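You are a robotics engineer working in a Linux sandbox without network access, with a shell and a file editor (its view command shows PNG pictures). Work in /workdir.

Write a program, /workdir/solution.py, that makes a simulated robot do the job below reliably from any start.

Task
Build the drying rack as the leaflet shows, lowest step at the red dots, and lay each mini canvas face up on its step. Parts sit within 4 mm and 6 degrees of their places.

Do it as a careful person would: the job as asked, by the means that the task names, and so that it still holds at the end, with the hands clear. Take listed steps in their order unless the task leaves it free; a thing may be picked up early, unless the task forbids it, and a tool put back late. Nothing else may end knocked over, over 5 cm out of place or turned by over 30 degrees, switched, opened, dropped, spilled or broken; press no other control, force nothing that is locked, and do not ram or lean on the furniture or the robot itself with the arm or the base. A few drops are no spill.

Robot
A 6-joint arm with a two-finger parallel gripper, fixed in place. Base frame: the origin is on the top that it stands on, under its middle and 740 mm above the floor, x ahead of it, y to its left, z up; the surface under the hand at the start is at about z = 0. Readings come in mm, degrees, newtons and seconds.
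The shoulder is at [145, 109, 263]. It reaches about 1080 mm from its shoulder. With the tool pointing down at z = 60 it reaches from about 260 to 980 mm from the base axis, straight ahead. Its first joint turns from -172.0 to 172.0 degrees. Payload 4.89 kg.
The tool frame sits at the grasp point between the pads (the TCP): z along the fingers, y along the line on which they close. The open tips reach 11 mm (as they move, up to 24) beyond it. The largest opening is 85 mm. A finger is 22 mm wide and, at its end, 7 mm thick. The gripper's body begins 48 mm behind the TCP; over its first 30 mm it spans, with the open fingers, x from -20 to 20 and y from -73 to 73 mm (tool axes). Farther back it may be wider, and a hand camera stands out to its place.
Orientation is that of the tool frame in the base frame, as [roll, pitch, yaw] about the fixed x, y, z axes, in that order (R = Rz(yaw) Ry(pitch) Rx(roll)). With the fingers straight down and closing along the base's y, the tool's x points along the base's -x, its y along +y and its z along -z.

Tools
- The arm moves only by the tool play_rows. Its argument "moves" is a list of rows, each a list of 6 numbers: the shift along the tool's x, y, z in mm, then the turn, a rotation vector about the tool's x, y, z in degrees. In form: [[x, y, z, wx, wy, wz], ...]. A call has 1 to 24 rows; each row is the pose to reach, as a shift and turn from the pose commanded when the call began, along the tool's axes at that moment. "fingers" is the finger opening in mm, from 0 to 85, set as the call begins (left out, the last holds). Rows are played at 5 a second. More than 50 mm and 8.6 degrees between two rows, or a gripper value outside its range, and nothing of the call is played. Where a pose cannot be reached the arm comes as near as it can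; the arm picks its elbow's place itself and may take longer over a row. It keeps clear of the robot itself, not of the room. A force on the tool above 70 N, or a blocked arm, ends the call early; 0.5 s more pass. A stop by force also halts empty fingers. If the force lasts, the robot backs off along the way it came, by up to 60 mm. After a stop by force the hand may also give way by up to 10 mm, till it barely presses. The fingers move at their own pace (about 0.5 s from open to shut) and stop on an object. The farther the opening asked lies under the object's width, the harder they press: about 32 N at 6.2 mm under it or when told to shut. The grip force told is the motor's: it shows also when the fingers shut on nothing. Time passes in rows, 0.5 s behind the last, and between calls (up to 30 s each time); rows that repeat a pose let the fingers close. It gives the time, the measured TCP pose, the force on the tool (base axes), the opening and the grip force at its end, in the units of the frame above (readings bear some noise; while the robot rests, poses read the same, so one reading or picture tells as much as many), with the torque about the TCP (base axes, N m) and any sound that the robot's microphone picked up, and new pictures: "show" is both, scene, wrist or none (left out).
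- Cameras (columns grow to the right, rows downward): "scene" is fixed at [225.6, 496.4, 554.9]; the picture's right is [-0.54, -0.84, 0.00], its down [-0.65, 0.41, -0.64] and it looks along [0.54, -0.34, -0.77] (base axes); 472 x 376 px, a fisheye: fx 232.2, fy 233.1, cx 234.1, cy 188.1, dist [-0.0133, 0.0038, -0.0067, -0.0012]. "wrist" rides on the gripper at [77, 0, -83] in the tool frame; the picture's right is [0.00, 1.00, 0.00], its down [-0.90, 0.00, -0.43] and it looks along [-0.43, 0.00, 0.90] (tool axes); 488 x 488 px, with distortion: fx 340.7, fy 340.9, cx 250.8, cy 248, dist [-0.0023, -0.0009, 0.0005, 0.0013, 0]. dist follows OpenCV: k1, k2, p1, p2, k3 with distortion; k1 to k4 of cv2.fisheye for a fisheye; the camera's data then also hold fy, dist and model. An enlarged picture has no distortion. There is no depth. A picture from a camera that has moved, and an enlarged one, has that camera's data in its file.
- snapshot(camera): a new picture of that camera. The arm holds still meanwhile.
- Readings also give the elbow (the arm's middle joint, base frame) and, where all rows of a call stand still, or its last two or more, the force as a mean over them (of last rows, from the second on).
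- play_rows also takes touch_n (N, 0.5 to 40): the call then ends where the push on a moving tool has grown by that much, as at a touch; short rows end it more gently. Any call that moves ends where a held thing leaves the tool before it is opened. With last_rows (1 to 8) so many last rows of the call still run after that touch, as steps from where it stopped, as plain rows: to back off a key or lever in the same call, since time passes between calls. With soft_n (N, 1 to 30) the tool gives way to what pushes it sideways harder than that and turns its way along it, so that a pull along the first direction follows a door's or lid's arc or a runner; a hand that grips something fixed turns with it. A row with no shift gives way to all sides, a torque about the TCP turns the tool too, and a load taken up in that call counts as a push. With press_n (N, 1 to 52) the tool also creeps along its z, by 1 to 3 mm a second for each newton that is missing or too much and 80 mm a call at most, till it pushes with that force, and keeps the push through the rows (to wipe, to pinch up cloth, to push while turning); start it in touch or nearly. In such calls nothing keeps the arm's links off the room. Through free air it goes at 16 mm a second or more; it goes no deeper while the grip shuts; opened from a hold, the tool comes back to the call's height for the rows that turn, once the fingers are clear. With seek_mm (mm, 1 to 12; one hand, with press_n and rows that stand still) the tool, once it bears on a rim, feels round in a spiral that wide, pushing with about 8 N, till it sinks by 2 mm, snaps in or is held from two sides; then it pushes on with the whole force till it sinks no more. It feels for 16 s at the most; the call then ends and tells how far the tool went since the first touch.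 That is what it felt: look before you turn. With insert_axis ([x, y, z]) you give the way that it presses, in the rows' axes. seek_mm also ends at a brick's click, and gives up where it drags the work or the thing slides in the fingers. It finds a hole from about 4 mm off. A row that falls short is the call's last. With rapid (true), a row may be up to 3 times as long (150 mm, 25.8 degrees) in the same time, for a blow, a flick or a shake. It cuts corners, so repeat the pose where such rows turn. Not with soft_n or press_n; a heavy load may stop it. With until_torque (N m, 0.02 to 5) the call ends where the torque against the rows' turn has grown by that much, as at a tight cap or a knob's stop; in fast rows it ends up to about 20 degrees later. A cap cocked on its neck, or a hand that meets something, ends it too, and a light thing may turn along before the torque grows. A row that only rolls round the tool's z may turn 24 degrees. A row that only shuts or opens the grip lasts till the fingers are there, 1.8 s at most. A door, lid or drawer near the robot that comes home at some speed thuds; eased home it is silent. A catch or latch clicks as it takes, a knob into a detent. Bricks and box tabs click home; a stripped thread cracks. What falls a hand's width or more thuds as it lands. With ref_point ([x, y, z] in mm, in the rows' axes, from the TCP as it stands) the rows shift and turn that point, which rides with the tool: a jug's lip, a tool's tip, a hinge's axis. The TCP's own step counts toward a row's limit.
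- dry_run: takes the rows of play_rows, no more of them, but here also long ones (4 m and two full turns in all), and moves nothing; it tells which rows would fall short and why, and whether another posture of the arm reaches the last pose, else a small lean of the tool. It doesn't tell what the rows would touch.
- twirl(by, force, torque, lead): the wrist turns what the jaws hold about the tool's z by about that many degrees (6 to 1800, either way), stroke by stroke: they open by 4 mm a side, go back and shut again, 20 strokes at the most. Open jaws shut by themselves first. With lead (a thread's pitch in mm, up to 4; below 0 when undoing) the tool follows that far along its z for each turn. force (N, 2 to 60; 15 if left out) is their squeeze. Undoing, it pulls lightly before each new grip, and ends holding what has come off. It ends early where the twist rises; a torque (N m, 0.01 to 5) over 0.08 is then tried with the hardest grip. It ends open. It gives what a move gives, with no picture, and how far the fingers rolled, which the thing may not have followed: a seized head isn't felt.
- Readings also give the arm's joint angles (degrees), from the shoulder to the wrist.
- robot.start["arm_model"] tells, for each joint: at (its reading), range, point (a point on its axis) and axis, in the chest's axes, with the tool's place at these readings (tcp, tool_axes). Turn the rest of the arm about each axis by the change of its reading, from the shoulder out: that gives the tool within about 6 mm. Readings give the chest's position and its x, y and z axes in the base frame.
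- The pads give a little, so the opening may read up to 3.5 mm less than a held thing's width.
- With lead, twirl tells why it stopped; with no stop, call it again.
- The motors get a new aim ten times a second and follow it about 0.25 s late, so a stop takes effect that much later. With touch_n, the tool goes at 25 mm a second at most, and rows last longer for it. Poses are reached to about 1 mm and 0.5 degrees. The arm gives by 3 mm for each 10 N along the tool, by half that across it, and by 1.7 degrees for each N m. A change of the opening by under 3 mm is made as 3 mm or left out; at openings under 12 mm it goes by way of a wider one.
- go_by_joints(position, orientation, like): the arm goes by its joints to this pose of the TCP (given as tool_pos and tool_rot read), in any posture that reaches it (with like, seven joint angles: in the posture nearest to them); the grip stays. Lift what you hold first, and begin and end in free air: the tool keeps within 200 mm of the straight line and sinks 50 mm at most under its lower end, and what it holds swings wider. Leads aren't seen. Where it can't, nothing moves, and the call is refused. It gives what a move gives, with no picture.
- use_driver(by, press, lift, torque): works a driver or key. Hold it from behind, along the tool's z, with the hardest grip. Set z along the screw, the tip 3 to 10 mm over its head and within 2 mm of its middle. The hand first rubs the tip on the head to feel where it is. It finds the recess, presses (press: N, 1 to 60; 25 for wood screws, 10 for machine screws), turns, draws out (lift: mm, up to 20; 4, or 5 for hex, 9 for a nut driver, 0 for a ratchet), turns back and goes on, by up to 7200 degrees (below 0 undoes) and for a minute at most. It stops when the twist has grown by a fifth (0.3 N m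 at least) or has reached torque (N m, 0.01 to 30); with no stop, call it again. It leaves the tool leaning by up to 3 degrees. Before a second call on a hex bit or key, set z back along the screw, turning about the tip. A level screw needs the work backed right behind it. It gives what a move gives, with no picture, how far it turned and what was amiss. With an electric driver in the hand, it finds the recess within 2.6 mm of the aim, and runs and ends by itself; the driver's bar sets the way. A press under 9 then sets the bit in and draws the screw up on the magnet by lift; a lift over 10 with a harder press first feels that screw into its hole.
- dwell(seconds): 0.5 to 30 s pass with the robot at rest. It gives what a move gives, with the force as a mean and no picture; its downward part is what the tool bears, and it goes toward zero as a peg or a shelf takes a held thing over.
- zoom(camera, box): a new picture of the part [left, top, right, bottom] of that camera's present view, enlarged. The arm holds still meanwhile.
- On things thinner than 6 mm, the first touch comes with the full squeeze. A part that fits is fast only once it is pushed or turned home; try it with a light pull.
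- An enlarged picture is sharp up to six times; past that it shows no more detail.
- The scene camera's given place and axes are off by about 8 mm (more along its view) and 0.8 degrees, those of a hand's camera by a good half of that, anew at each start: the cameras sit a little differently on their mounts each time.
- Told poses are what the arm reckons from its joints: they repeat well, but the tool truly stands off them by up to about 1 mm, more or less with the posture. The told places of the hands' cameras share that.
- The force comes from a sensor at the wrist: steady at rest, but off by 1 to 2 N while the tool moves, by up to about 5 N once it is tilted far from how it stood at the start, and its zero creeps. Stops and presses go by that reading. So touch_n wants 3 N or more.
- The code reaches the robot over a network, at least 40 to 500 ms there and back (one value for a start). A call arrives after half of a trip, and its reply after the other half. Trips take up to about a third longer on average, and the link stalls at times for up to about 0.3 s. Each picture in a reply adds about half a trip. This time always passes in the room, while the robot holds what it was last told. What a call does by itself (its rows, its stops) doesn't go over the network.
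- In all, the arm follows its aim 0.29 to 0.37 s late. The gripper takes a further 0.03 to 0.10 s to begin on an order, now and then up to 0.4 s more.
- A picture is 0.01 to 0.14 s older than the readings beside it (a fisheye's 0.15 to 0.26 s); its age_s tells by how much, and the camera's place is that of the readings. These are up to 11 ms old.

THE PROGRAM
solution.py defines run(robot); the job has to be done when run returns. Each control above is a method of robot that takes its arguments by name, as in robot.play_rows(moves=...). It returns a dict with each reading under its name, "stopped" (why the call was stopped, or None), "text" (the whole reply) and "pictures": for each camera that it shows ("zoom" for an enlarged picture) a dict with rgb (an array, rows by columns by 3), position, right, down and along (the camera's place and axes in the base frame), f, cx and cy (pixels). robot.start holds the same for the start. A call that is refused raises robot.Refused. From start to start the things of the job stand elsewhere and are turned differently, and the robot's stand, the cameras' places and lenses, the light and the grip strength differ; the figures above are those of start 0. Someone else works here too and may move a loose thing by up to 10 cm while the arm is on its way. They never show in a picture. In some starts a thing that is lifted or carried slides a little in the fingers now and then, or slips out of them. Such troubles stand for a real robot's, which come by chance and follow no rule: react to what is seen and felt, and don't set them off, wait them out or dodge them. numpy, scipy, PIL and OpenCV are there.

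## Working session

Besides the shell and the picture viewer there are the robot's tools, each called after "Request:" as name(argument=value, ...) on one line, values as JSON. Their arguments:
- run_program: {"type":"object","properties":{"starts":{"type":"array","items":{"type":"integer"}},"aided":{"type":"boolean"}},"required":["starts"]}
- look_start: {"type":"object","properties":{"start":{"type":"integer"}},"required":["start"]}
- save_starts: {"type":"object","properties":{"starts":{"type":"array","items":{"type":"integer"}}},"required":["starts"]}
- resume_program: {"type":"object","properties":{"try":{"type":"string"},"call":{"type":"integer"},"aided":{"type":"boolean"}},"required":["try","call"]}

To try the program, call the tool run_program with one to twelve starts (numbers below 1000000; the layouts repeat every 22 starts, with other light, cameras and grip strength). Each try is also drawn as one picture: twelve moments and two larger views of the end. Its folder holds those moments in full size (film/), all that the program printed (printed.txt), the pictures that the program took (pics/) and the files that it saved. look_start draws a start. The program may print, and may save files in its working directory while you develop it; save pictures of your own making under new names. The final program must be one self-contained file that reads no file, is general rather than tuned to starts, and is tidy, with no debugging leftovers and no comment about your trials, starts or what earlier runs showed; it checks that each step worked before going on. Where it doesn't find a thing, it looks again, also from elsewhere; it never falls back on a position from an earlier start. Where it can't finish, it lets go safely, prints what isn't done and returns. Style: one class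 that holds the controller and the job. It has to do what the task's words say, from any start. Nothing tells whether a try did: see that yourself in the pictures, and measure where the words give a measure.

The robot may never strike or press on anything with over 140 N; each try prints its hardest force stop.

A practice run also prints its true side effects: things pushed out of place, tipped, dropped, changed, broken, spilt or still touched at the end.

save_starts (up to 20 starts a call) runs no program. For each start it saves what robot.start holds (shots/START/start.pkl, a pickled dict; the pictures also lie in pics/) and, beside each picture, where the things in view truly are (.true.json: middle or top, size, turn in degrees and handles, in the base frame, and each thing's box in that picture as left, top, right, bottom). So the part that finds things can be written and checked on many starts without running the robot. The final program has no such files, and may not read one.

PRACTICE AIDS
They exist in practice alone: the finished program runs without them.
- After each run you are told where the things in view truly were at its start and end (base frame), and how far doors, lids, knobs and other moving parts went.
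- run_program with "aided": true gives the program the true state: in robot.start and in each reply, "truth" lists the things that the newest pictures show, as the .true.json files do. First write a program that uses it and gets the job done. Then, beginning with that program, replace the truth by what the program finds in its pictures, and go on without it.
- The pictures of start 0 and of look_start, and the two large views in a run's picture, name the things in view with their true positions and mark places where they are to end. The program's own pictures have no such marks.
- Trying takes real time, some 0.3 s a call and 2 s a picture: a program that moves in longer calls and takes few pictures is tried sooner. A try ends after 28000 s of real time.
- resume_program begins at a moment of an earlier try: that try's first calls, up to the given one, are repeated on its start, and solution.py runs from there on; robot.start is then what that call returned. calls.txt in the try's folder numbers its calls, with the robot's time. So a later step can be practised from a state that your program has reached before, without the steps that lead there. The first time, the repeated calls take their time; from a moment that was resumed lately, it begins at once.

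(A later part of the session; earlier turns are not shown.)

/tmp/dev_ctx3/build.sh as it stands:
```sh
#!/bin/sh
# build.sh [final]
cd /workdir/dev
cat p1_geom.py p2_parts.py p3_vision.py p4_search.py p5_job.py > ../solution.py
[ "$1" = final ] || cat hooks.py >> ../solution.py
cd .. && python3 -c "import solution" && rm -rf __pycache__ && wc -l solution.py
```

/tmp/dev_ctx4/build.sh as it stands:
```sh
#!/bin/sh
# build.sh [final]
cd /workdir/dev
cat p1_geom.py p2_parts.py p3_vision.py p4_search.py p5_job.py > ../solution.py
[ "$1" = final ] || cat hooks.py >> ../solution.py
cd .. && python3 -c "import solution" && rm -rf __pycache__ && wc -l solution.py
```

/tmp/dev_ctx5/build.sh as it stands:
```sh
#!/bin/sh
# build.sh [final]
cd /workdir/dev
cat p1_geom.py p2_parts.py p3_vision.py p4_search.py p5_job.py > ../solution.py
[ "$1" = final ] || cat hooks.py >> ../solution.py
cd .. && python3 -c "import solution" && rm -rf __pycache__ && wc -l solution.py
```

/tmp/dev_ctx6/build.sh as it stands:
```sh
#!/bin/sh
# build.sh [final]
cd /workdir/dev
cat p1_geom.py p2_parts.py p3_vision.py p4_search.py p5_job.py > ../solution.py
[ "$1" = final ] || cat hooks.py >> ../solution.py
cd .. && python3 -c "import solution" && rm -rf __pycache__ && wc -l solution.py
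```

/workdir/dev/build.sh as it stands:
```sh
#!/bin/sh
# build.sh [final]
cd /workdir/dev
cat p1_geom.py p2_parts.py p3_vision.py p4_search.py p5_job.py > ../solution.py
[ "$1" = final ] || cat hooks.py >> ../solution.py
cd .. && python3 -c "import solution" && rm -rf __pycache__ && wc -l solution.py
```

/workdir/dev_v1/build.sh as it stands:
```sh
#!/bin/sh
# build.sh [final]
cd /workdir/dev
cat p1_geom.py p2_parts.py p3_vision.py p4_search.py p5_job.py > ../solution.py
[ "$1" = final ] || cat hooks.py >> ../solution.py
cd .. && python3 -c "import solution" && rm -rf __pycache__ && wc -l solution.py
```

```bash
cd /workdir && dev/build.sh final && sed -n 1,450p solution.py
```

```text
1695 solution.py
"""Builds the drying rack from the leaflet and lays the three mini canvases on it.

Poses are 4x4 matrices in the robot's base frame, in millimetres; angles are in degrees.
The rack's frame lies on the table under the middle of the oak base, with x pointing away
from the red dots and y to the left.
"""
from contextlib import suppress
from itertools import islice, product
from operator import itemgetter
from types import SimpleNamespace

import cv2
import numpy as np
from numpy.linalg import inv, norm
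from scipy.ndimage import gaussian_filter1d
from scipy.optimize import least_squares
from scipy.spatial.transform import Rotation


# ---------------------------------------------------------------- rigid motions

def shift(x=0.0, y=0.0, z=0.0):
    pose = np.eye(4)
    pose[:3, 3] = x, y, z
    return pose


def twist(steps):
    """Poses from rows of a shift and a rotation vector."""
    steps = np.asarray(steps, float)
    poses = np.zeros(steps.shape[:-1] + (4, 4))
    poses[..., :3, :3] = Rotation.from_rotvec(steps[..., 3:], degrees=True).as_matrix()
    poses[..., :3, 3] = steps[..., :3]
    poses[..., 3, 3] = 1
    return poses


def untwist(poses):
    turns = Rotation.from_matrix(poses[..., :3, :3]).as_rotvec(degrees=True)
    return np.concatenate([poses[..., :3, 3], turns], -1)


def turn(axis, degrees):
    return twist(np.eye(6)[3 + "xyz".index(axis)] * degrees)


def apply(poses, points):
    return np.asarray(points, float) @ np.swapaxes(poses[..., :3, :3], -1, -2) + poses[..., None, :3, 3]


def unit(vectors):
    return vectors / np.maximum(norm(vectors, axis=-1, keepdims=True), 1e-9)


def dot(a, b):
    return (a * b).sum(-1)


def apart(a, b):
    """Distance and angle between two poses."""
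    step = untwist(inv(a) @ b)
    return norm(step[:3]), norm(step[3:])


def heading(pose):
    return np.degrees(np.arctan2(pose[1, 0], pose[0, 0]))


def eased(rows):
    """Fractions of a move that starts and ends gently, in a little more than so many rows."""
    count = int(np.ceil(rows)) + 2
    sizes = np.minimum(np.minimum(np.arange(1, count + 1), np.arange(count, 0, -1)), 2.5)
    return np.cumsum(sizes) / sizes.sum()


def line(start, end, step=34.0):
    move = untwist(inv(start) @ end)
    return start @ twist(np.outer(eased(max(norm(move[:3]) / step, norm(move[3:]) / 6)), move))


def to_segment(points, a, b):
    along = np.clip(dot(points - a, b - a) / np.maximum(dot(b - a, b - a), 1e-9), 0, 1)
    return norm(points - a - along[..., None] * (b - a), axis=-1)


def to_box(points, box):
    """Signed distance to a box given as x0, x1, y0, y1, z0, z1."""
    out = np.maximum(np.subtract(box[0::2], points), np.subtract(points, box[1::2]))
    return norm(np.maximum(out, 0), axis=-1) + np.minimum(out.max(-1), 0)


def to_things(points, things):
    """Signed distance to the nearest of some things."""
    distance = np.full(points.shape[:-1], np.inf)
    for thing in things:
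        local = apply(inv(thing.pose), points)
        distance = np.min([distance, *(to_box(local, box) for box in thing.kind.bulk)], 0)
    return distance


# ---------------------------------------------------------------- the arm and its hand

DOWN = np.diag([-1.0, 1.0, -1.0, 1.0])
UP = np.array([0.0, 0.0, 1.0])
UPPER_ARM, FOREARM, SHOULDER_OFFSET, WRIST_OFFSET, WRIST_LINK, TOOL_LENGTH = 425, 392, 138, 134, 100, 242
POLE, LEAST_PAN = np.array([-70.0, -157.0]), -110
PLINTH, PLATE = (-130, 150, -200, 131, 0, 100), (-130, 151, -216, 131, 68, 98)


def tip_reach(gap):
    """How far the finger tips stand beyond the TCP at this opening."""
    return np.sqrt(57 ** 2 - (gap / 2 - 5.5) ** 2) - 33


def hand_spheres(gap, closed):
    """Centres (tool frame) and radii of spheres that cover the hand as it shuts from one opening to another."""
    half, tip = gap / 2, tip_reach(closed)
    spheres = [(80, 0, -96, 36), (52, 0, -125, 25)]
    spheres += [(0, 0, z, radius) for z, radius in ((-118, 44), (-150, 48), (-195, 52), (-242, 68))]
    for x, side in product((-1, 0, 1), (-1, 1)):
        spheres += [(10 * x, side * (half + y), tip - back, 1) for y, back in product((1, 6.5), (1, 10, 20))]
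        spheres += [(6 * x, side * (half + 9), tip - 28, 6), (6 * x, side * (half + 16), tip - 47, 11),
                    (6 * x, side * max(half + 21, 52), -62, 13)]
        spheres += [(12 * x, side * y, z, 9) for y, z in product((0, 16, 32), (-57, -74))]
    spheres = np.array(spheres, float)
    return spheres[:, :3], spheres[:, 3]


def posture(poses, hub, load=()):
    """For tool poses: the margin of the arm and of held points to the robot itself and to the
    joints' ends, and points along the forearm and the wrist."""
    x, y, z = (poses[..., :3, k] for k in range(3))
    wrist = poses[..., :3, 3] - TOOL_LENGTH * z - hub
    radius = np.hypot(wrist[..., 0], wrist[..., 1])
    pan = np.arctan2(wrist[..., 1], wrist[..., 0]) - np.arcsin(WRIST_OFFSET / np.maximum(radius, WRIST_OFFSET))
    out = np.stack([np.cos(pan), np.sin(pan), 0 * pan], -1)
    left = np.cross(UP, out)
    link = unit(np.cross(z, left))
    inner = wrist - WRIST_LINK * link
    span = np.hypot(dot(inner, out), inner[..., 2]) + 1e-6
    lift = np.arctan2(dot(inner, out), inner[..., 2]) - np.arccos(
        np.clip((UPPER_ARM ** 2 + span ** 2 - FOREARM ** 2) / (2 * UPPER_ARM * span), -1, 1))
    roll = np.degrees(np.arctan2(dot(y, link), -dot(x, link)))
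    shoulder = hub + SHOULDER_OFFSET * left
    rise = UPPER_ARM * (np.sin(lift)[..., None] * out + np.cos(lift)[..., None] * UP)
    inner, elbow = hub + inner, hub + rise
    forearm_end = inner - WRIST_OFFSET * left
    margins = [to_segment(inner, shoulder, shoulder + rise) - 138, UPPER_ARM + FOREARM - 12 - span,
               radius - WRIST_OFFSET - 20, 4 * (175 - abs(roll)), 400 * (0.98 - abs(dot(z, left))),
               6 * (np.degrees(pan) - LEAST_PAN)]
    for a, b, size in ((shoulder, shoulder + rise, 85), (shoulder + rise, elbow, 75), (elbow, forearm_end, 72)):
        margins.append(to_segment(POLE, a[..., :2], b[..., :2]) - size)
    margins += [to_box(point, PLATE) - 70 for point in (inner, forearm_end)]
    points = apply(poses, [(77, 0, -95), (0, 40, -60), (0, -40, -60), (0, 0, -150), (0, 0, -240), (0, 0, 0), *load])
    sizes = np.array([111, 120, 120, 155, 155, 100] + [92] * len(load))
    for a, b in ((shoulder, shoulder + rise), (hub, shoulder), (hub, hub * [1, 1, 0.4])):
        margins.append((to_segment(points, a[..., None, :], b[..., None, :]) - sizes).min(-1))
    margins.append((to_box(points[..., :6, :], PLINTH) - (sizes[:6] - 70)).min(-1))
    links = [inner, (inner + forearm_end) / 2] + [forearm_end + share * (elbow - forearm_end) for share in (0, 0.2, 0.4, 0.6)]
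    return np.min(margins, 0), np.stack(links, -2)


def about_hub(pose, hub):
    """Azimuth, radius and height of a pose about the first joint's axis."""
    x, y = pose[:2, 3] - hub[:2]
    return np.array([np.degrees(np.arctan2(y, x)), np.hypot(x, y), pose[2, 3]])


def moved_to(poses, places, hub):
    """The poses, unturned, at other azimuths, radii and heights."""
    azimuth, radius, height = np.moveaxis(places, -1, 0)
    poses = np.array(poses)
    poses[..., :3, 3] = np.stack([hub[0] + radius * np.cos(np.radians(azimuth)),
                                  hub[1] + radius * np.sin(np.radians(azimuth)), height], -1)
    return poses


def sweep(start, end, hub, long_way=False):
    """Poses that swing the tool round the first joint; what it holds level at both ends stays level."""
    _, _, z, w = Rotation.from_matrix(end[:3, :3] @ start[:3, :3].T).as_quat(canonical=True)
    yaw = 2 * np.degrees(np.arctan2(z, w))
    yaw -= 360 * np.sign(yaw) * long_way
    tilt = untwist(inv(turn("z", yaw) @ start) @ end) * [0, 0, 0, 1, 1, 1]
    first, last = about_hub(start, hub), about_hub(end, hub)
    length = np.hypot(np.radians(last[0] - first[0]) * max(first[1], last[1]), norm((last - first)[1:]))
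    rows = max(length / 30, (abs(yaw) + norm(tilt)) / 6)
    if rows < 1e-3:
        return end[None]
    shares = eased(rows)[:, None]
    turned = twist(shares * [0, 0, 0, 0, 0, yaw]) @ start @ twist(shares * tilt)
    return moved_to(turned, first + shares * (last - first), hub)


def bent(path, shortfall, random):
    """A path with the same ends, bent bit by bit so as to lessen the shortfall of room along it."""
    halves = path[:-1] @ twist(untwist(inv(path[:-1]) @ path[1:]) / 2)
    path = np.insert(path, np.arange(1, len(path)), halves, 0)
    rows, lack, failures = np.arange(len(path)), shortfall(path), 0
    for _ in range(500):
        if lack.max() < 0.5 or failures > 80:
            break
        middle = random.choice(rows, p=lack / lack.sum())
        bump = np.clip(1 - abs(rows - middle) / random.uniform(4, 24), 0, np.minimum(rows, rows[::-1]) / 4)
        trial = path @ twist(np.outer(bump, random.normal(0, (14, 14, 14, 2, 2, 2))))
        steps = untwist(inv(trial[:-1]) @ trial[1:])
        failures += 1
        if norm(steps[:, :3], axis=1).max() < 36 and norm(steps[:, 3:], axis=1).max() < 7:
            trial_lack = shortfall(trial)
            if norm(trial_lack) < norm(lack):
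                path, lack, failures = trial, trial_lack, 0
    return path


# ---------------------------------------------------------------- the parts
# Each kind of thing has edges to fit, boxes that hide what lies behind them, a bulk that must not be
# hit, colour marks to search for, and the colours that it shows, that of its underside last.
# A part that is carried also has:
#   grips    the ways to hold it
#   twins    cost and pose of the equally good ways to lie in its place; gauge: the points by which that is judged
#   flips    cost and pose of the ways to lie with the same outline; tells: the marks that tell them apart
#   rests    poses in which it can be set down on the table for a new grip
#   heights  where its origin may be while it waits; play: how far it may be off once placed
#   hover, lift, entry  how far above it the hand looks, how far it is raised, where the slow descent begins
#   slides   how far it can slide across and along the fingers; slack: how much of that does no harm
#   drop     how far above its place it may be let go

BASE_TOP, GROOVE_FLOOR, GROOVE_OFFSET, NOTCH_OFFSET = 29, 13, 88, 16
STEPS = ((-72, 68), (0, 98), (72, 128))
RAIL_RINGS = ((81, 5.85), (82, 3.9), (94, 3.9), (95, 5.85), (99, 5.85), (100, 4.7))


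def pieces(corners, length=12.0, closed=True):
    """A chain of corners cut into short straight pieces."""
    corners = np.array(corners, float)
    cut = []
    for a, b in list(zip(corners, np.roll(corners, -1, 0)))[:None if closed else -1]:
        stops = np.linspace(a, b, int(np.ceil(norm(b - a) / length)) + 1)
        cut += zip(stops, stops[1:])
    return cut


def rectangle(x, y, z, length):
    return pieces([(-x, -y, z), (x, -y, z), (x, y, z), (-x, y, z)], length)


def border(x, y, z):
    return np.mean(rectangle(x, y, z, 20), 1)


def patch(xs, ys, z):
    return np.array(list(product(xs, ys, [z])), float)


def spaced(end, count):
    return np.linspace(-end, end, count)


def grip(cost, frame, lean, gaps, overlap):
    """A grip with the pads at a frame's origin and the tips by the overlap beyond;
    the gaps are those of the open and of the shut fingers."""
    return SimpleNamespace(cost=cost, gaps=gaps, hold=frame @ turn("y", lean) @ DOWN @ shift(z=overlap - tip_reach(gaps[1])))


def dip(lean):
    """How far a leaning finger's corner hangs under the middle of its tip."""
    return 11 * abs(np.sin(np.radians(lean)))


def low_grip(cost, frame, lean, gaps, depth):
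    """A grip in which the fingers' lowest corners reach a depth under a frame's origin."""
    return grip(cost, frame @ shift(z=dip(lean) - depth * (1 - np.cos(np.radians(lean)))), lean, gaps, depth)


def canvas_nudges():
    """Strokes in which one of the open fingers, set askew by a corner of a canvas, pushes it round into line
    with the hand: where they begin, where they end, and where the finger is clear of it again."""
    nudges = []
    for roll, spin, side, lean, skew in product((0, 180), (0, 180), (-1, 1), range(32, 65, 4), range(20, 45, 2)):
        bite = min(1.3 * (44.5 - skew), 11)
        corner = turn("x", roll) @ turn("z", spin) @ shift(76, 25.5 * side) @ turn("z", -skew * side)
        nudges.append([low_grip(skew - 8 * bite, corner @ shift(-bite, -(39.5 + stroke) * side), lean, (85, 85), 6.5)
                       for stroke in (0, 2 * skew + 3, 2 * skew - 12)])
    return nudges


def fixed_edges(edges):
    edges = np.array(edges, float)
    return lambda _eye: edges


def base_edges():
    """The base's outline with the mouths of its grooves and the tops of its rims."""
    edges = [rectangle(125, 110, BASE_TOP, 16)]
    for sign in (-1, 1):
        edges += [np.add(rectangle(110.4, 7, BASE_TOP, 20), (0, sign * GROOVE_OFFSET, 0)),
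                  np.add(rectangle(6, 74, 35, 20), (sign * 109, 0, 0))]
    return np.concatenate(edges)


def tray_edges():
    knob = [(10 * np.cos(a), 10 * np.sin(a), 30) for a in np.arange(14) * np.pi / 7]
    edges = 2 * pieces(knob)
    for sign, z in product((-1, 1), (0, 8.5)):
        edges += pieces([(-92, 75.8 * sign, z), (92, 75.8 * sign, z)], 16, False)
        edges += pieces([(99.8 * sign, -68, z), (99.8 * sign, 68, z)], 16, False)
    return edges


def side_edges():
    notch = [(-6.1, 0), (-4.6, 1.5), (-4.6, 8), (4.6, 8), (4.6, 1.5), (6.1, 0)]
    step = [(-36, 0), *((end * NOTCH_OFFSET + x, depth) for end in (-1, 1) for x, depth in notch), (36, 0)]
    top = [(middle + x, height - depth) for middle, height in STEPS for x, depth in step]
    edges = [((x, -4.5, z), (x, 4.5, z)) for x, z in top]
    for y in (-4.5, 4.5):
        outline = pieces([(x, y, z) for x, z in [(-108, 0), *top, (108, 0)]], 16)
        edges += [(a, b) for a, b in outline if norm(b - a) > 6]
    return edges


def rail_edges(eye):
    """Outlines and shoulders of a rail, which depend on where it is seen from."""
    x, radius, share = np.moveaxis(RAIL_PIECES, -1, 0)
    angle = np.arctan2(eye[2], eye[1]) + share * np.arccos(radius / max(norm(eye[1:]), 7))
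    return np.stack([x, radius * np.cos(angle), radius * np.sin(angle)], -1)


def rail_pieces():
    """A rail's edges as place along it, radius, and share of the way from its near side to its outline."""
    edges = []
    for end, share in product((-1, 1), (-1, 1)):
        outline = [(end * x, radius, share) for x, radius in ((0, 5.85), (72, 5.85), *RAIL_RINGS)]
        edges += pieces(outline[:2], 12, False) + pieces(outline[1:], 3.1, False)
        edges += [((end * x, radius, 0), (end * x, radius, 0.6 * share)) for x, radius in RAIL_RINGS]
    return np.array(edges, float)


RAIL_PIECES = rail_pieces()

BASE = SimpleNamespace(
    shows=("walnut",),
    edges=fixed_edges(base_edges()),
    boxes=[(-125, 125, -110, 110, 0, BASE_TOP)],
    bulk=[(-125, 125, -110, 110, 0, BASE_TOP), (-115, -103, -74, 74, 0, 35), (103, 115, -74, 74, 0, 35)],
    marks=[(0.6, "wood", patch(spaced(90, 5), spaced(70, 4), 29)), (0.4, "wood", border(119, 104, 29)),
           (-0.6, "wood", border(137, 122, 29)), (0.2, "walnut", patch(spaced(90, 6), (-88, 88), 29)),
           (-0.2, "walnut", patch(spaced(90, 6), (-72, 72), 29)), (0.3, "red", patch([-109], (-12, 0, 12), 35))])
BASE_OUTLINE = SimpleNamespace(edges=fixed_edges(rectangle(125, 110, BASE_TOP, 16)), boxes=BASE.boxes)

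MAST = (-104, -60, -189, -145, 98, 1500)
STAND = SimpleNamespace(shows=("white", "violet"), boxes=[PLATE], bulk=[PLATE, MAST])

LEAFLET_SHEET = shift(-51) @ turn("y", 29.6)
LEAFLET = SimpleNamespace(
    shows=("white", "walnut", "green", "magenta", "violet"),
    edges=fixed_edges(pieces([(0, -210, 0), (0, 210, 0), (0, 210, 305), (0, -210, 305)], 20)),
    boxes=[(0, 4, -211, 211, 0, 307)],
    bulk=[(-4, 8, -216, 216, 0, 312), (0, 168, -170, 170, 0, 220)],
    marks=[(weight, "white", patch([0.568 * z - 51], ys, z)) for z in (90, 10, 170, 255)
           for weight, ys in ((0.25, spaced(203, 12)), (-0.15, (-226, -218, 218, 226)))]
    + [(-0.3, "white", patch([-60], spaced(190, 12), 0))])

TRAY_OVER = shift(z=8.5) @ turn("x", 180)
TRAY = SimpleNamespace(
    name="tray", shows=("white",), hover=30, lift=45, slack=8, entry=12, drop=2, heights=(0,),
    play=(12, 12, 0, 0, 0, 6), slides=(10, 20),
    edges=fixed_edges(tray_edges()),
    boxes=[(-100, 100, -76, 76, 0, 8.5), (-7, 7, -7, 7, 0, 30)],
    bulk=[(-100, 100, -76, 76, 0, 3), (-10, 10, -10, 10, 0, 30)],
    marks=[(0.2, "black", patch(spaced(4, 2), spaced(4, 2), 20)), (0.4, "white", patch(spaced(75, 6), spaced(50, 4), 5)),
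           (0.4, "white", border(95, 71, 5)), (-0.7, "white", border(107, 83, 5))],
    grips=[grip(abs(lean) + 10 * (spin % 180 > 0), shift(z=19 + dip(lean) / 3) @ turn("z", spin), lean, (42, 22), 11)
           for lean in (0, 10, -10, 17, -17, 24, -24, 32, -32) for spin in range(0, 360, 45)],
    twins=[(0, turn("z", spin)) for spin in (0, 180)], gauge=patch((-60, 60), [0], 0),
    rests=[np.eye(4)], flips=[(0, turn("z", spin) @ over) for spin in (0, 180) for over in (np.eye(4), TRAY_OVER)], tells=[])

SIDE = SimpleNamespace(
    name="side", shows=("white",), hover=50, lift=50, slack=10, entry=22, drop=13, heights=(8,),
    play=(8, 1.5, 9, 3, 5, 0.5), slides=(10, 26),
    edges=fixed_edges(side_edges()),
    boxes=[(x - 36, 108, -4.5, 4.5, 0, z - 8) for x, z in STEPS]
    + [(x + a, x + b, -4.5, 4.5, 0, z - 0.6) for x, z in STEPS for a, b in ((-36, -21), (-11, 11), (21, 36))],
    bulk=[(x - 36, x + 36, -4.5, 4.5, 0, z) for x, z in STEPS],
    marks=[(weight, "bright", patch(x + np.array([-31, -26, -6, 0, 6, 26, 31]), ys, z))
           for x, z in (STEPS[1], STEPS[0], STEPS[2]) for weight, ys in ((1 / 3, [0]), (-0.25, (-11, 11)))]
    + [(-0.1, "bright", patch((1.6 * x, 1.66 * x), [0], z)) for x, z in STEPS[::2]],
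    grips=[grip(abs(lean) + abs(x - 12) + (z - 77) + spin / 30, shift(x, 0, z) @ turn("z", spin), lean, (22, 9), 19)
           for lean in (0, 6, -6, 12, -12, 18, -18, 25, -25) for x in (10, 3, -4) for z in (77, 87) for spin in (0, 180)]
    + [low_grip(250 + abs(abs(lean) - 40) + 20 * (lean < 0),
                shift(72, 0, 112) @ turn("x", face) @ turn("z", spin), lean, (85, 72), 3.5)
       for face, spin, lean in product((90, -90), (90, -90), (0, 15, -15, 30, -30, 40, -40, 50, -50, 60))],
    twins=[(0, np.eye(4))], gauge=patch((-60, 60), [0], 0),
    rests=[shift(z=4.5) @ turn("x", face) @ shift(z=-60) for face in (90, -90)],
    flips=[(0, np.eye(4))], tells=[])

RAIL = SimpleNamespace(
    name="rail", shows=("walnut",), hover=19, lift=35, slack=4, entry=13, drop=1.5, heights=(14, 6),
    play=(24, 8, 8, 0, 5, 4), slides=(24, 3.5),
    edges=rail_edges,
    boxes=[(-100, 100, -3.5, 3.5, -3.5, 3.5)],
    bulk=[(-100, 100, -5.9, 5.9, -5.9, 5.9)],
    marks=[(0.6, "walnut", patch(spaced(76, 12), (-2, 2), 0)), (-0.6, "walnut", patch(spaced(76, 12), (-12, 12), 0)),
           (0.4, "wood", patch((-96, -88, -78, 78, 88, 96), [0], 0)),
           (-0.4, "wood", np.vstack([patch((-107, 107), spaced(3, 3), 0), patch((-90, 90), (-12, 12), 0)]))],
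    grips=[grip(3 * abs(lean) + abs(x + 12) + 2 * abs(roll),
                turn("z", spin) @ turn("x", roll) @ shift(x, 0, dip(lean) / 2), lean, (25, 11.7), 4.5)
           for lean in (0, 15, -15) for x in (-12, -34, 30) for roll in (0, 20, -20) for spin in (0, 180)],
    twins=[(abs(roll), turn("z", spin) @ turn("x", roll))
           for roll in (0, 10, -10, 18, -18, 25, -25, 30, -30, 36, -36) for spin in (0, 180)],
    gauge=patch((-60, 60), [0], 0), rests=[shift(z=6)], tells=[],
    flips=[(0, turn("z", spin) @ turn("x", roll)) for spin in (0, 180) for roll in range(0, 360, 4)])


def canvas(colour):
    """A mini canvas; its dark end lies along x."""
    return SimpleNamespace(
        name=f"{colour} canvas", shows=(colour, "white"), hover=25, lift=35, slack=6, entry=10, drop=4,
        heights=(8.5,), play=(12, 10, 0, 0, 0, 6), slides=(10, 20),
        edges=fixed_edges(rectangle(75.85, 25.35, 7.2, 13) + rectangle(76, 25.4, -8.2, 18)
                          + [((x, y, -8.5), (x, y, 8.5)) for x, y in product((-76, 76), (-25.5, 25.5))]),
        boxes=[(-76, 76, -25.5, 25.5, -8.5, 7.4)],
        bulk=[(-76, 76, -25.5, 25.5, -8.5, 8.5)],
        marks=[(1.0, colour, patch(np.linspace(-70, 45, 9), spaced(19, 3), 8.5)), (-0.8, colour, border(81, 32, 8.5)),
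               (0.15, "black", patch((68, 72), spaced(19, 3), 8.5))],
        grips=[low_grip(abs(lean) + abs(x) * 0.6, shift(x) @ turn("z", spin), lean, (61, 50.8), 6.5)
               for lean in (0, 12, -12, 20, -20, 26, -26, 33, 40, 48, 56, 64) for x in spaced(60, 9) for spin in (0, 180)]
        + [low_grip(cost + abs(x) / 3, turn("x", roll) @ turn("z", spin) @ shift(x), lean, gaps, depth)
           for cost, rolls, gaps, depth in ((80, [180], (61, 50.8), 6.5), (160, (0, 180), (61, 50.8), 0),
                                            (80, (90, -90), (28, 17), 0), (120, (90, -90), (28, 17), -12))
           for roll, spin, x, lean in product(rolls, (0, 180), (-55, -30, 0, 30, 55), (0, 20, -20, 35, 48))],
        twins=[(0, np.eye(4))], gauge=patch((-60, 60), [0], 8),
        rests=[shift(z=8.5), shift(z=76) @ turn("y", 90), shift(z=76) @ turn("y", -90)],
        flips=[(0, np.eye(4)), (0.1, turn("z", 180)), (0.1, turn("x", 180)), (0.1, turn("y", 180))],
        tells=[(1, colour, patch(spaced(45, 7), spaced(12, 3), 8.6)), (-1, colour, patch(spaced(45, 7), spaced(12, 3), -8.6))]
        + [(-end, colour, patch(end * np.array([64, 68, 72]), spaced(19, 5), 8.6)) for end in (-1, 1)])


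CANVASES = [canvas(colour) for colour in ("green", "magenta", "violet")]
NUDGES = canvas_nudges()
PARTS = (SIDE, RAIL, TRAY, *CANVASES)


def leaflet_steps():
    """The leaflet's steps in order: a kind of part, its place in the rack's frame, and the steps that cover it."""
    rails = [(RAIL, shift(x + end * NOTCH_OFFSET, 0, GROOVE_FLOOR + z - 4) @ turn("z", 90), [9 + k])
             for k, (x, z) in enumerate(STEPS) for end in (-1, 1)]
    sides = [(SIDE, shift(0, end * GROOVE_OFFSET, GROOVE_FLOOR), range(3, 9)) for end in (-1, 1)]
    canvases = [(kind, shift(x, 0, GROOVE_FLOOR + z + 10.4) @ turn("z", 90), []) for kind, (x, z) in zip(CANVASES, STEPS)]
    return [SimpleNamespace(kind=kind, place=place, covers=covers, thing=None, home=None, tries=0)
            for kind, place, covers in [(TRAY, shift(z=BASE_TOP), range(3, 9)), *sides, *rails, *canvases]]
```

```bash
cd /workdir && sed -n 451,885p solution.py
```

```text
# ---------------------------------------------------------------- pictures

def camera_pose(picture):
    pose = shift(*picture["position"])
    axes = np.array([picture["right"], picture["down"], picture["along"]]).T
    pose[:3, :3] = Rotation.from_matrix(axes).as_matrix()
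    return pose


def make_view(picture, tool, mount, gap):
    """A picture of the hand's camera with its lens, its place and the pixels that the fingers leave free."""
    view = SimpleNamespace(
        rgb=np.asarray(picture["rgb"], np.float32), tool=tool, camera=tool @ mount, dist=picture.get("dist"),
        focal=np.array([picture["f"], picture.get("fy", picture["f"])]),
        centre=np.array([picture["cx"], picture["cy"]]))
    free = np.zeros(view.rgb.shape[:2], np.uint8)
    free[2:-2, 2:-2] = 1
    half, tip = gap / 2, tip_reach(gap)
    pad = [(12, half - 0.3, tip + 1.5), (12, half + 8.5, tip + 1.5), (12, half - 0.3, tip - 42), (14, half + 16, tip - 32)]
    links = [(16, half + 3, tip - 36), (16, half + 22, tip - 33), (20, 6, -72), (18, half + 40, tip - 50), (20, 75, -70)]
    for corners, side in product((pad, links), (-1, 1)):
        corners = np.concatenate([np.multiply(corners, [x, side, 1]) for x in (-1, 1)])
        pixels = project(view, apply(tool, corners))
        cv2.fillConvexPoly(free, cv2.convexHull(pixels.astype(np.int32)), 0)
    view.free = free.astype(np.float32)
    return view


def project(view, points):
    local = (points - view.camera[:3, 3]) @ view.camera[:3, :3]
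    x, y = (np.clip(local[..., k] / np.maximum(local[..., 2], 1), -3, 3) for k in (0, 1))
    if view.dist is not None:
        k1, k2, p1, p2 = view.dist[:4]
        square = np.minimum(x * x + y * y, 2)
        gain = 1 + k1 * square + k2 * square ** 2
        x, y = (x * gain + 2 * p1 * x * y + p2 * (square + 2 * x * x),
                y * gain + 2 * p2 * x * y + p1 * (square + 2 * y * y))
    return np.where(local[..., 2:] > 1, np.stack([x, y], -1) * view.focal + view.centre, -1e4)


def sample(image, pixels):
    """An image's values at any array of pixel places; zero outside it."""
    flat = pixels.reshape(-1, 2).astype(np.float32)
    grid = np.resize(flat, (len(flat) // 1024 + 1, 1024, 2))
    values = cv2.remap(image, grid, None, cv2.INTER_LINEAR)
    return values.reshape((-1,) + image.shape[2:])[:len(flat)].reshape(pixels.shape[:-1] + image.shape[2:])


def first_hit(points, eye, solids):
    """At what share of the way from the eye to each point a solid, given as a pose and a box, comes first."""
    shares = np.full(len(points), np.inf)
    for pose, box in solids:
        start, ends = apply(inv(pose), [eye]), apply(inv(pose), points)
        ray = ends - start + 1e-9
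        low, high = (np.add(box[0::2], 0.3) - start) / ray, (np.add(box[1::2], -0.3) - start) / ray
        enters, leaves = np.maximum(np.minimum(low, high).max(1), 0), np.maximum(low, high).min(1)
        shares = np.where(enters < leaves, np.minimum(shares, enters), shares)
    return shares


def hidden(points, eye, solids):
    return first_hit(points, eye, solids) < 1


# ---------------------------------------------------------------- fitting a shape's edges to pictures

def probe(view, shape, pose, frame, spread, solids):
    """For each visible piece of a shape's edges: how it moves across itself in the picture when
    the shape moves in the given frame, and the offsets and strengths of the colour steps near it."""
    eye = view.camera[:3, 3]
    local = shape.edges(apply(inv(pose), [eye])[0])
    middles = apply(pose, local.mean(1))
    ends, pixels = project(view, apply(pose, local)), project(view, middles)
    along = ends[:, 1] - ends[:, 0]
    seen = (sample(view.free, pixels) > 0.9) & (norm(along, axis=1) > 1.5)
    seen &= ~hidden(middles, eye, [*solids, *((pose, box) for box in shape.boxes)])
    local, middles, pixels, along = local[seen], middles[seen], pixels[seen], along[seen]
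    normals = unit(along[:, ::-1] * [1, -1])
    nudged = apply(frame @ twist(0.05 * np.eye(6)) @ inv(frame), middles)
    slopes = dot(project(view, nudged) - pixels, normals).T / 0.05
    reach = int(np.clip(np.max(norm(slopes * spread, axis=1), initial=0) + 7, 8, 70))
    across = np.arange(-reach, reach + 0.1, 0.5)
    places = (pixels[:, None, None] + across[:, None, None] * normals[:, None, None]
              + np.linspace(-0.42, 0.42, 9)[:, None] * along[:, None, None])
    profile = sample(view.rgb, places).mean(2)
    steps = norm(gaussian_filter1d(profile, 1.5, axis=1, order=1), axis=-1)
    steps /= gaussian_filter1d(profile.mean(-1), 8, axis=1) + 30
    before, here, after = steps[:, :-2], steps[:, 1:-1], steps[:, 2:]
    peaks = (here > before) & (here >= after) & (sample(view.free, places[:, 1:-1, 4]) > 0.9)
    strengths = np.where(peaks, here / (here + 0.04), 0)
    offsets = across[1:-1] + 0.25 * np.clip((after - before) / np.maximum(2 * here - before - after, 1e-9), -1, 1)
    best = np.argsort(-strengths, axis=1)[:, :10]
    return SimpleNamespace(points=local.mean(1), pixels=pixels, normals=normals, slopes=slopes,
                           offsets=np.take_along_axis(offsets, best, 1),
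                           strengths=np.take_along_axis(strengths, best, 1))


def match(found, moved, width):
    """The offset of the step that best explains each piece, and how well it does."""
    agreement = found.strengths * np.exp(-0.5 * ((found.offsets - moved[:, None]) / width) ** 2)
    return np.take_along_axis(found.offsets, agreement.argmax(1)[:, None], 1)[:, 0], agreement.max(1)


def best_step(found, spread, pull, random):
    """The motion within the spread that lays most pieces on colour steps, by a narrowing random search."""
    grid = np.arange(-72, 72.1, 0.5)
    rows = np.arange(len(found.slopes))
    steps = np.vstack([np.zeros(6), random.uniform(-1, 1, (4000, 6)) * spread])
    scale = np.maximum(np.sqrt((found.slopes ** 2).mean(0)), 1e-3)
    widest = np.clip(np.max(scale * spread) / 7, 1.2, 5)
    for width in np.geomspace(widest, 0.9, 5):
        table = (found.strengths[:, None] * np.exp(
            -0.5 * ((found.offsets[:, None] - grid[:, None]) / width) ** 2)).max(-1)
        cells = np.clip(np.rint((steps @ found.slopes.T + 72) * 2), 0, len(grid) - 1).astype(int)
        scores = table[rows, cells].mean(1) - pull(steps)
        leaders = steps[np.argsort(-scores)[:40]]
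        jitter = random.normal(size=(30, 40, 6)) * np.minimum(0.6 * width / scale, 0.3 * spread)
        steps = np.vstack([leaders, (leaders + jitter).reshape(-1, 6)])
    return leaders[0]


def fit(views, shape, guess, spread, solids=(), frame=None):
    """The pose near a guess at which a shape's edges lie on those in the views, and the share that do.
    The spread tells how far it may be from the guess along and about the axes of the frame."""
    frame = guess if frame is None else frame
    spread, random = np.maximum(spread, 1e-3), np.random.default_rng(0)

    def pose_at(total):
        return frame @ twist(total) @ inv(frame) @ guess

    def pull(totals):
        return 0.015 * ((totals / spread) ** 2).sum(-1)

    def refine(total, share):
        probes = [probe(view, shape, pose_at(total), frame @ twist(total), share * spread, solids) for view in views]
        found = SimpleNamespace(**{key: np.concatenate([vars(one)[key] for one in probes]) for key in vars(probes[0])})
        if len(found.slopes) < 8:
            return total, 0.0
        step = best_step(found, share * spread, lambda steps: pull(total + steps), random) if share else np.zeros(6)
        for width in (1.5, 1.1, 0.9, 0.9):
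            offsets, weights = match(found, found.slopes @ step, width)
            weighted = found.slopes.T * weights
            step = np.linalg.solve(weighted @ found.slopes + np.diag(4 / spread ** 2),
                                   weighted @ offsets - 4 * total / spread ** 2)
        return untwist(twist(total) @ twist(step)), match(found, found.slopes @ step, 0.9)[1].mean()

    total = refine(refine(np.zeros(6), 1)[0], 0.35)[0]
    lengthwise = np.r_[(inv(frame) @ pose_at(total))[:3, 0], 0, 0, 0]
    reach = min(norm(lengthwise * spread), 24 if shape is RAIL else 6)
    trials = [refine(total + lengthwise * x, 0) for x in (0, *np.arange(-reach, reach + 0.1, 0.75))]
    total, quality = refine(max(trials, key=lambda trial: trial[1] - pull(trial[0]))[0], 0)
    return pose_at(total), quality


def refit(views, shape, guess, usual, unusual, solids=(), frame=None):
    """Like fit within the usual spread, unless a pose within the unusual one is clearly better."""
    near, far = (fit(views, shape, guess, spread, solids, frame) for spread in (usual, unusual))
    return far if far[1] > near[1] + 0.07 else near


def further_along(views, shape, pose, solids):
    """The pose, or one elsewhere along the shape's length where the long edges fit as well and the ends clearly better."""
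    def support(one):
        probes = [probe(view, shape, one, one, 0, solids) for view in views]
        return sum((match(found, np.zeros(len(found.slopes)), 1.2)[1] - 0.35).sum() for found in probes)

    guess = max((pose @ shift(way * x) for way in (-1, 1) for x in np.r_[4:24, 24:105:4]), key=support)
    other = fit(views, shape, guess, (4, 1.5, 0, 0, 0, 1), solids)[0]
    return other if support(other) > support(pose) + 1.2 * len(views) and apart(pose, other)[0] > 3 else pose


def calibrate(views, mount, rack):
    """The camera's true place on the hand and the rack's pose, from views of the base out of several postures,
    and how well each view agrees."""
    for view in views:
        view.camera = view.tool @ mount
    poses = [fit([view], BASE, rack, (16, 16, 8, 0.5, 0.5, 4))[0] for view in views]
    values = np.zeros(12)
    expected = np.array([6, 6, 6, 0.6, 0.6, 0.6, 20, 20, 3, 0.05, 0.05, 5])

    def misses(values, probes):
        for view in views:
            view.camera = view.tool @ mount @ twist(values[:6])
        pose = rack @ twist(values[6:])
        return np.concatenate([weights * (dot(project(view, apply(pose, found.points)) - found.pixels, found.normals) - offsets)
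                               for view, (found, offsets, weights) in zip(views, probes)])

    for _ in range(3):
        probes = [probe(view, BASE_OUTLINE, pose, pose, 0, ()) for view, pose in zip(views, poses)]
        probes = [(found, *match(found, np.zeros(len(found.slopes)), 1.2)) for found in probes]
        values = least_squares(lambda v: np.r_[misses(v, probes), 0.3 * v / expected], values,
                               loss="soft_l1", f_scale=0.3).x
        poses = [rack @ twist(values[6:])] * len(views)
    return mount @ twist(values[:6]), poses[0], np.array([weights.mean() for _, _, weights in probes])


# ---------------------------------------------------------------- finding things by their colours

CELL, EDGE_MARGIN = 3.0, 18
CORNER = np.array([-480.0, -1080.0])
CELLS = np.stack(np.meshgrid(np.arange(530), np.arange(720), indexing="ij"), -1)


def ramp(values, none, full):
    return np.clip((values - none) / (full - none), 0, 1)


def chroma(rgb):
    logs = np.log(cv2.GaussianBlur(rgb, (0, 0), 0.7) + 6)
    return logs[..., 0] - logs[..., 1], logs[..., 1] - logs[..., 2]


def colour_cast(views):
    """How much yellower than usual the red table top looks."""
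    red, yellow = np.concatenate([np.reshape(chroma(view.rgb), (2, -1)) for view in views], 1)
    table = (red > 0.4) & (yellow > -0.1) & (yellow < 0.6 * red)
    return np.median(yellow[table]) - 0.19 if table.any() else 0.0


def colours(view, cast):
    """For each colour that matters, how surely each pixel has it."""
    red, yellow = chroma(view.rgb)
    red, yellow = red - 0.06, yellow - 0.09 - cast
    hue, strength, light = np.degrees(np.arctan2(yellow, red)), np.hypot(red, yellow), view.rgb.mean(-1)

    def hues(low, high, least):
        return ramp(hue, low - 4, low + 4) * ramp(hue, high + 4, high - 4) * ramp(strength, 0.75 * least, 1.25 * least)

    contrast = np.log((light + 10) / (cv2.GaussianBlur(light, (0, 0), view.focal[0] / 40) + 10))
    wood, white = hues(25, 80, 0.16), ramp(strength, 0.24, 0.14) * ramp(light, 50, 100)
    alone = ramp(cv2.GaussianBlur(wood, (0, 0), view.focal[0] / 20), 0.45, 0.3)
    maps = dict(red=hues(-12, 23, 0.2), wood=wood, walnut=wood * np.maximum(ramp(contrast, 0.1, -0.2), alone),
                white=white, bright=white * ramp(contrast, 0, 0.3), black=ramp(contrast, -0.1, -0.6),
                green=ramp(red, -0.3, -0.6), magenta=hues(-58, -20, 0.4), violet=hues(-115, -60, 0.25))
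    return {name: values.astype(np.float32) for name, values in maps.items()}


def uncovered(view, solids):
    """The pixels that show neither the fingers nor one of the solids."""
    mask = view.free.copy()
    for pose, box in solids:
        corners = project(view, apply(pose, list(product(box[0:2], box[2:4], box[4:6]))))
        if corners.min() > -5e3:
            cv2.fillConvexPoly(mask, cv2.convexHull(corners.astype(np.int32)), 0)
    return mask


def top_map(views, masks, colour, height):
    """A colour's share on a level plane, cell by cell, as all the views see it."""
    total, weight = np.zeros((2,) + CELLS.shape[:2], np.float32)
    for view, mask in zip(views, masks):
        points = np.c_[view.camera[:2, 3] + 100 * np.array(list(product((-1, 1), (-1, 1)))), [height] * 4]
        points[:, :2] += view.camera[:2, 2] * (height - view.camera[2, 3]) / view.camera[2, 2]
        to_pixels = cv2.getPerspectiveTransform(
            ((points[:, :2] - CORNER) / CELL)[:, ::-1].astype(np.float32), project(view, points).astype(np.float32))
        layers = cv2.warpPerspective(np.dstack([view.colours[colour] * mask, mask]), to_pixels, total.shape[::-1],
                                     flags=cv2.INTER_LINEAR | cv2.WARP_INVERSE_MAP)
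        offsets = CELLS * CELL + CORNER - view.camera[:2, 3]
        nearness = (offsets @ view.camera[:2, 2] + (height - view.camera[2, 3]) * view.camera[2, 2] > 0) / (
            1 + (norm(offsets, axis=-1) / 300) ** 4)
        total += layers[..., 0] * nearness
        weight += layers[..., 1] * nearness
    return total / np.maximum(weight, 1e-3)


def table_top(views):
    """The convex outline of the red table top and, cell by cell, the distance to what is not bare table."""
    table = top_map(views, [view.free for view in views], "red", 0) > 0.6
    table = cv2.morphologyEx(table.astype(np.uint8), cv2.MORPH_OPEN, np.ones((7, 7), np.uint8))
    _, labels, sizes, _ = cv2.connectedComponentsWithStats(table)
    places = CELLS[(table > 0) & (sizes[labels, cv2.CC_STAT_AREA] > 600)] * CELL + CORNER
    hull = cv2.convexHull(np.vstack([places, [(0, 0), (1, 0), (0, 1)]]).astype(np.float32))
    bare = cv2.distanceTransform(cv2.morphologyEx(table, cv2.MORPH_CLOSE, np.ones((7, 7), np.uint8)), cv2.DIST_L2, 5)
    return cv2.approxPolyDP(hull, 8, True)[:, 0].astype(float), CELL * bare


def inside(outline, points):
    """How far points lie within a convex outline that runs anticlockwise."""
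    inward = unit(np.roll(outline, -1, 0) - outline)[:, ::-1] * [-1, 1]
    return (points[..., :2] @ inward.T - dot(outline, inward)).min(-1)


def share(views, colour, points, solids=(), unseen=0.0):
    """How much of a colour the views show at those of the points that they can see."""
    total, weight = unseen, 1.0
    for view in views:
        pixels = project(view, points)
        seen = sample(view.free, pixels) * ~hidden(points, view.camera[:3, 3], solids)
        total += seen @ sample(view.colours[colour], pixels)
        weight += seen.sum()
    return total / weight


def search(views, marks, height, outline, solids=(), count=1, stride=1):
    """The best level poses, with their scores, for a thing told by marks: each a weight, a colour and points.
    The first mark must hold near the thing's origin."""
    masks = [uncovered(view, solids) for view in views]
    maps = {key: top_map(views, masks, *key) for key in {(colour, height + points[0, 2]) for _, colour, points in marks}}
    likely = cv2.blur(maps[marks[0][1], height + marks[0][2][0, 2]], (3, 3))[::stride, ::stride] > 0.25
    cells = CELLS[::stride, ::stride][likely]
    cells = cells[inside(outline, cells * CELL + CORNER) > EDGE_MARGIN]
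    angles = np.arange(-180, 180, 3.0)
    scores = np.zeros((len(cells), len(angles)), np.float32)
    starts = cells @ [CELLS.shape[1], 1]
    for weight, colour, points in marks:
        values = maps[colour, height + points[0, 2]].ravel()
        for k, angle in enumerate(angles):
            offsets = np.rint(apply(turn("z", angle), points)[:, :2] / CELL).astype(int) @ [CELLS.shape[1], 1]
            scores[:, k] += weight * values.take(starts[:, None] + offsets, mode="clip").mean(1)
    found = []
    while len(found) < count and scores.size and scores.max() > 0:
        cell, k = np.unravel_index(scores.argmax(), scores.shape)
        found.append((shift(*(cells[cell] * CELL + CORNER), height) @ turn("z", angles[k]), float(scores[cell, k])))
        local = apply(inv(found[-1][0]), np.c_[cells * CELL + CORNER, np.zeros(len(cells))])
        scores[np.all(abs(local[:, :2]) < abs(np.vstack([mark[2] for mark in marks])[:, :2]).max(0) + 8, axis=1)] = 0
    return found


def skin(kind):
    """Points on a part's faces and their outward normals, each as long as the area that it stands for."""
    points, normals = [], []
    for box, axis, end in product(kind.bulk, range(3), (0, 1)):
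        low, size = np.array(box[0::2]), np.subtract(box[1::2], box[0::2])
        shares = [(np.arange(count) + 0.5) / count for count in np.ceil(size / 15)]
        shares[axis] = [end]
        face = low + size * list(product(*shares))
        points += list(face)
        normals += [np.eye(3)[axis] * (2 * end - 1) * size.prod() / size[axis] / len(face)] * len(face)
    return np.array(points), np.array(normals)


def evidence(view, kind, things):
    """For every other pixel of a view: its ray, how far that runs to the table or a known thing, and how it
    speaks for or against the top and the underside of an unknown part of the kind."""
    rows, columns = np.indices(view.free.shape)[:, ::2, ::2]
    rays = np.dstack([(np.dstack([columns, rows]) - view.centre) / view.focal, np.ones(rows.shape)])
    rays, eye = unit(rays.reshape(-1, 3)) @ view.camera[:3, :3].T, view.camera[:3, 3]
    depths = [first_hit(eye + rays, eye, [(thing.pose, box) for box in thing.kind.bulk]) for thing in things]
    depths = np.reshape(depths + [eye[2] / np.maximum(-rays[:, 2], 0.05)], (-1,) + rows.shape)
    layers = [depths.min(0)]
    for colour in kind.shows[0], kind.shows[-1]:
        known = np.uint8([colour in thing.kind.shows for thing in things] + [False])[depths.argmin(0)]
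        votes = 2 * ramp(cv2.GaussianBlur(view.colours[colour], (0, 0), 2.5), 0.1, 0.6)[::2, ::2] - 1
        votes = np.where(cv2.dilate(known, np.ones((3, 3), np.uint8)), np.minimum(votes, 0), votes)
        layers.append(cv2.GaussianBlur(votes * view.free[::2, ::2], (0, 0), 1.5))
    return SimpleNamespace(view=view, rays=rays, layers=np.dstack(layers).astype(np.float32))


def votes_under(clues, points, normals, poses):
    """For poses of a skin: the votes of the pixels that it covers in all views, the most they could be,
    and how near it comes to what lies behind it."""
    places, facing = apply(poses, points), normals @ np.swapaxes(poses[:, :3, :3], 1, 2)
    total, most, gap = 0, 0, np.inf
    for clue in clues:
        to_eye = clue.view.camera[:3, 3] - places
        distance = norm(to_eye, axis=-1)
        depth, top, under = np.moveaxis(sample(clue.layers, project(clue.view, places) / 2), -1, 0)
        areas = np.maximum(dot(facing, to_eye), 0) / distance ** 3
        total += (areas * np.where(normals[:, 2] < 0, under, top) * (distance < depth + 4)).sum(1)
        most += areas.sum(1)
        gap = np.minimum(gap, abs(depth - distance).min(1))
    return total, most, gap


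def cover(clues, kind, poses):
    """How well poses of a part's middle fill a patch of its colour that ends with it, and the most they could.
    Poses in the air or in the table count less."""
    points, normals = skin(kind)
    points = points - points.mean(0)
    scale = 1 + 24 / np.ptp(points, axis=0)
    total, most, gap = votes_under(clues, points, normals, poses)
    wider, widest, _ = votes_under(clues, points * scale, normals * scale.prod() / scale, poses)
    apart_from_rest = ramp((wider - total) / (widest - most), 0.7, -0.5)
    rests = ramp(gap, 70, 20) * ramp(apply(poses, points)[..., 2].min(1), -40, 0)
    return np.minimum(total, total * apart_from_rest * rests), most


def hunt(clues, kind, outline, distinct):
    """Likely poses of a part that may lie anyhow, best first and distinct by so many millimetres."""
    random = np.random.default_rng(0)
    points, seeds = skin(kind)[0], []
    for clue in clues:
        depth, top, under = clue.layers.reshape(-1, 3).T
        places = clue.view.camera[:3, 3] + clue.rays * (depth - 160 * random.random(len(depth)) ** 2)[:, None]
        seeds += list(places[(np.maximum(top, under) > 0.5) & (inside(outline, places) > EDGE_MARGIN)])
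    if not seeds:
        return []
    turns = np.c_[90 * random.integers(4, size=12000) + random.normal(0, 15, 12000),
                  random.normal(0, 15, 12000) + random.choice([0, 0, 0, 90], 12000), random.uniform(0, 360, 12000)]
    poses = twist(np.c_[random.choice(seeds, 12000), Rotation.from_euler("xyz", turns, True).as_rotvec(True)])
    scores = np.concatenate([cover(clues, kind, some)[0] for some in np.split(poses, 6)])
    for keep, size in zip(np.geomspace(200, 24, 16).astype(int), np.geomspace(14, 1, 16)):
        steps = random.normal(0, size, (keep, 24, 6)) * (random.random((keep, 24, 6)) < 0.6) * (np.arange(24) > 0)[:, None]
        families = poses[np.argsort(-scores)[:keep], None] @ twist(steps.reshape(-1, 6)).reshape(keep, 24, 4, 4)
        trials = cover(clues, kind, families.reshape(-1, 4, 4))[0].reshape(keep, 24)
        poses, scores = families[np.arange(keep), trials.argmax(1)], trials.max(1)
    found = []
    poses = poses[np.argsort(-scores)]
    for pose in poses[inside(outline, poses[:, :3, 3]) > EDGE_MARGIN] @ shift(*-points.mean(0)):
        twins = np.reshape([other @ flip for other in found for _, flip in kind.flips], (-1, 4, 4))
        if plausible(clues, kind, pose) and (norm(apply(pose - twins, points), axis=-1).max(-1) > distinct).all():
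            found.append(pose)
    return found


def plausible(clues, kind, pose):
    total, most = cover(clues, kind, pose[None] @ shift(*skin(kind)[0].mean(0)))
    return total[0] > 0.06 * most[0]


def free_fit(views, kind, guess, things):
    """Like fit, for a part that may lie at any slant. It is begun afresh several times; level poses
    count a little more, and poses that cut into other things less."""
    points, random = skin(kind)[0], np.random.default_rng(0)
    middle, solids = shift(*points.mean(0)), [(thing.pose, box) for thing in things for box in thing.kind.boxes]

    def settle(frame, spread):
        pose, quality = fit(views, kind, frame @ inv(middle), spread, solids, shift(*frame[:3, 3]))
        depth = -to_things(apply(pose, points), things).min()
        return pose, quality + 0.04 * (abs(pose[2, :3]).max() > 0.9995) - 0.02 * max(depth - 2.5, 0)

    frame = guess @ middle
    steepest = frame[:3, abs(frame[2, :3]).argmax()]
    level = frame.copy()
    level[:3, :3] = Rotation.align_vectors([UP * np.sign(steepest[2])], [steepest])[0].as_matrix() @ frame[:3, :3]
    tried = [settle(level @ shift(x), (6, 6, 8, 0, 0, 4)) for x in (-4, 4)]
    tried += [settle(frame @ turn("x", roll), (6, 6, 6, 5, 5, 5)) for roll in (0, 14, -14)]
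    for size in (4, 4, 3, 2):
        frame = max(tried, key=itemgetter(1))[0] @ middle
        tried.append(settle(frame @ twist(random.normal(0, size, 6)), (6, 6, 6, 5, 5, 5)))
    return max(tried, key=itemgetter(1))


# ---------------------------------------------------------------- the controller and the job
```

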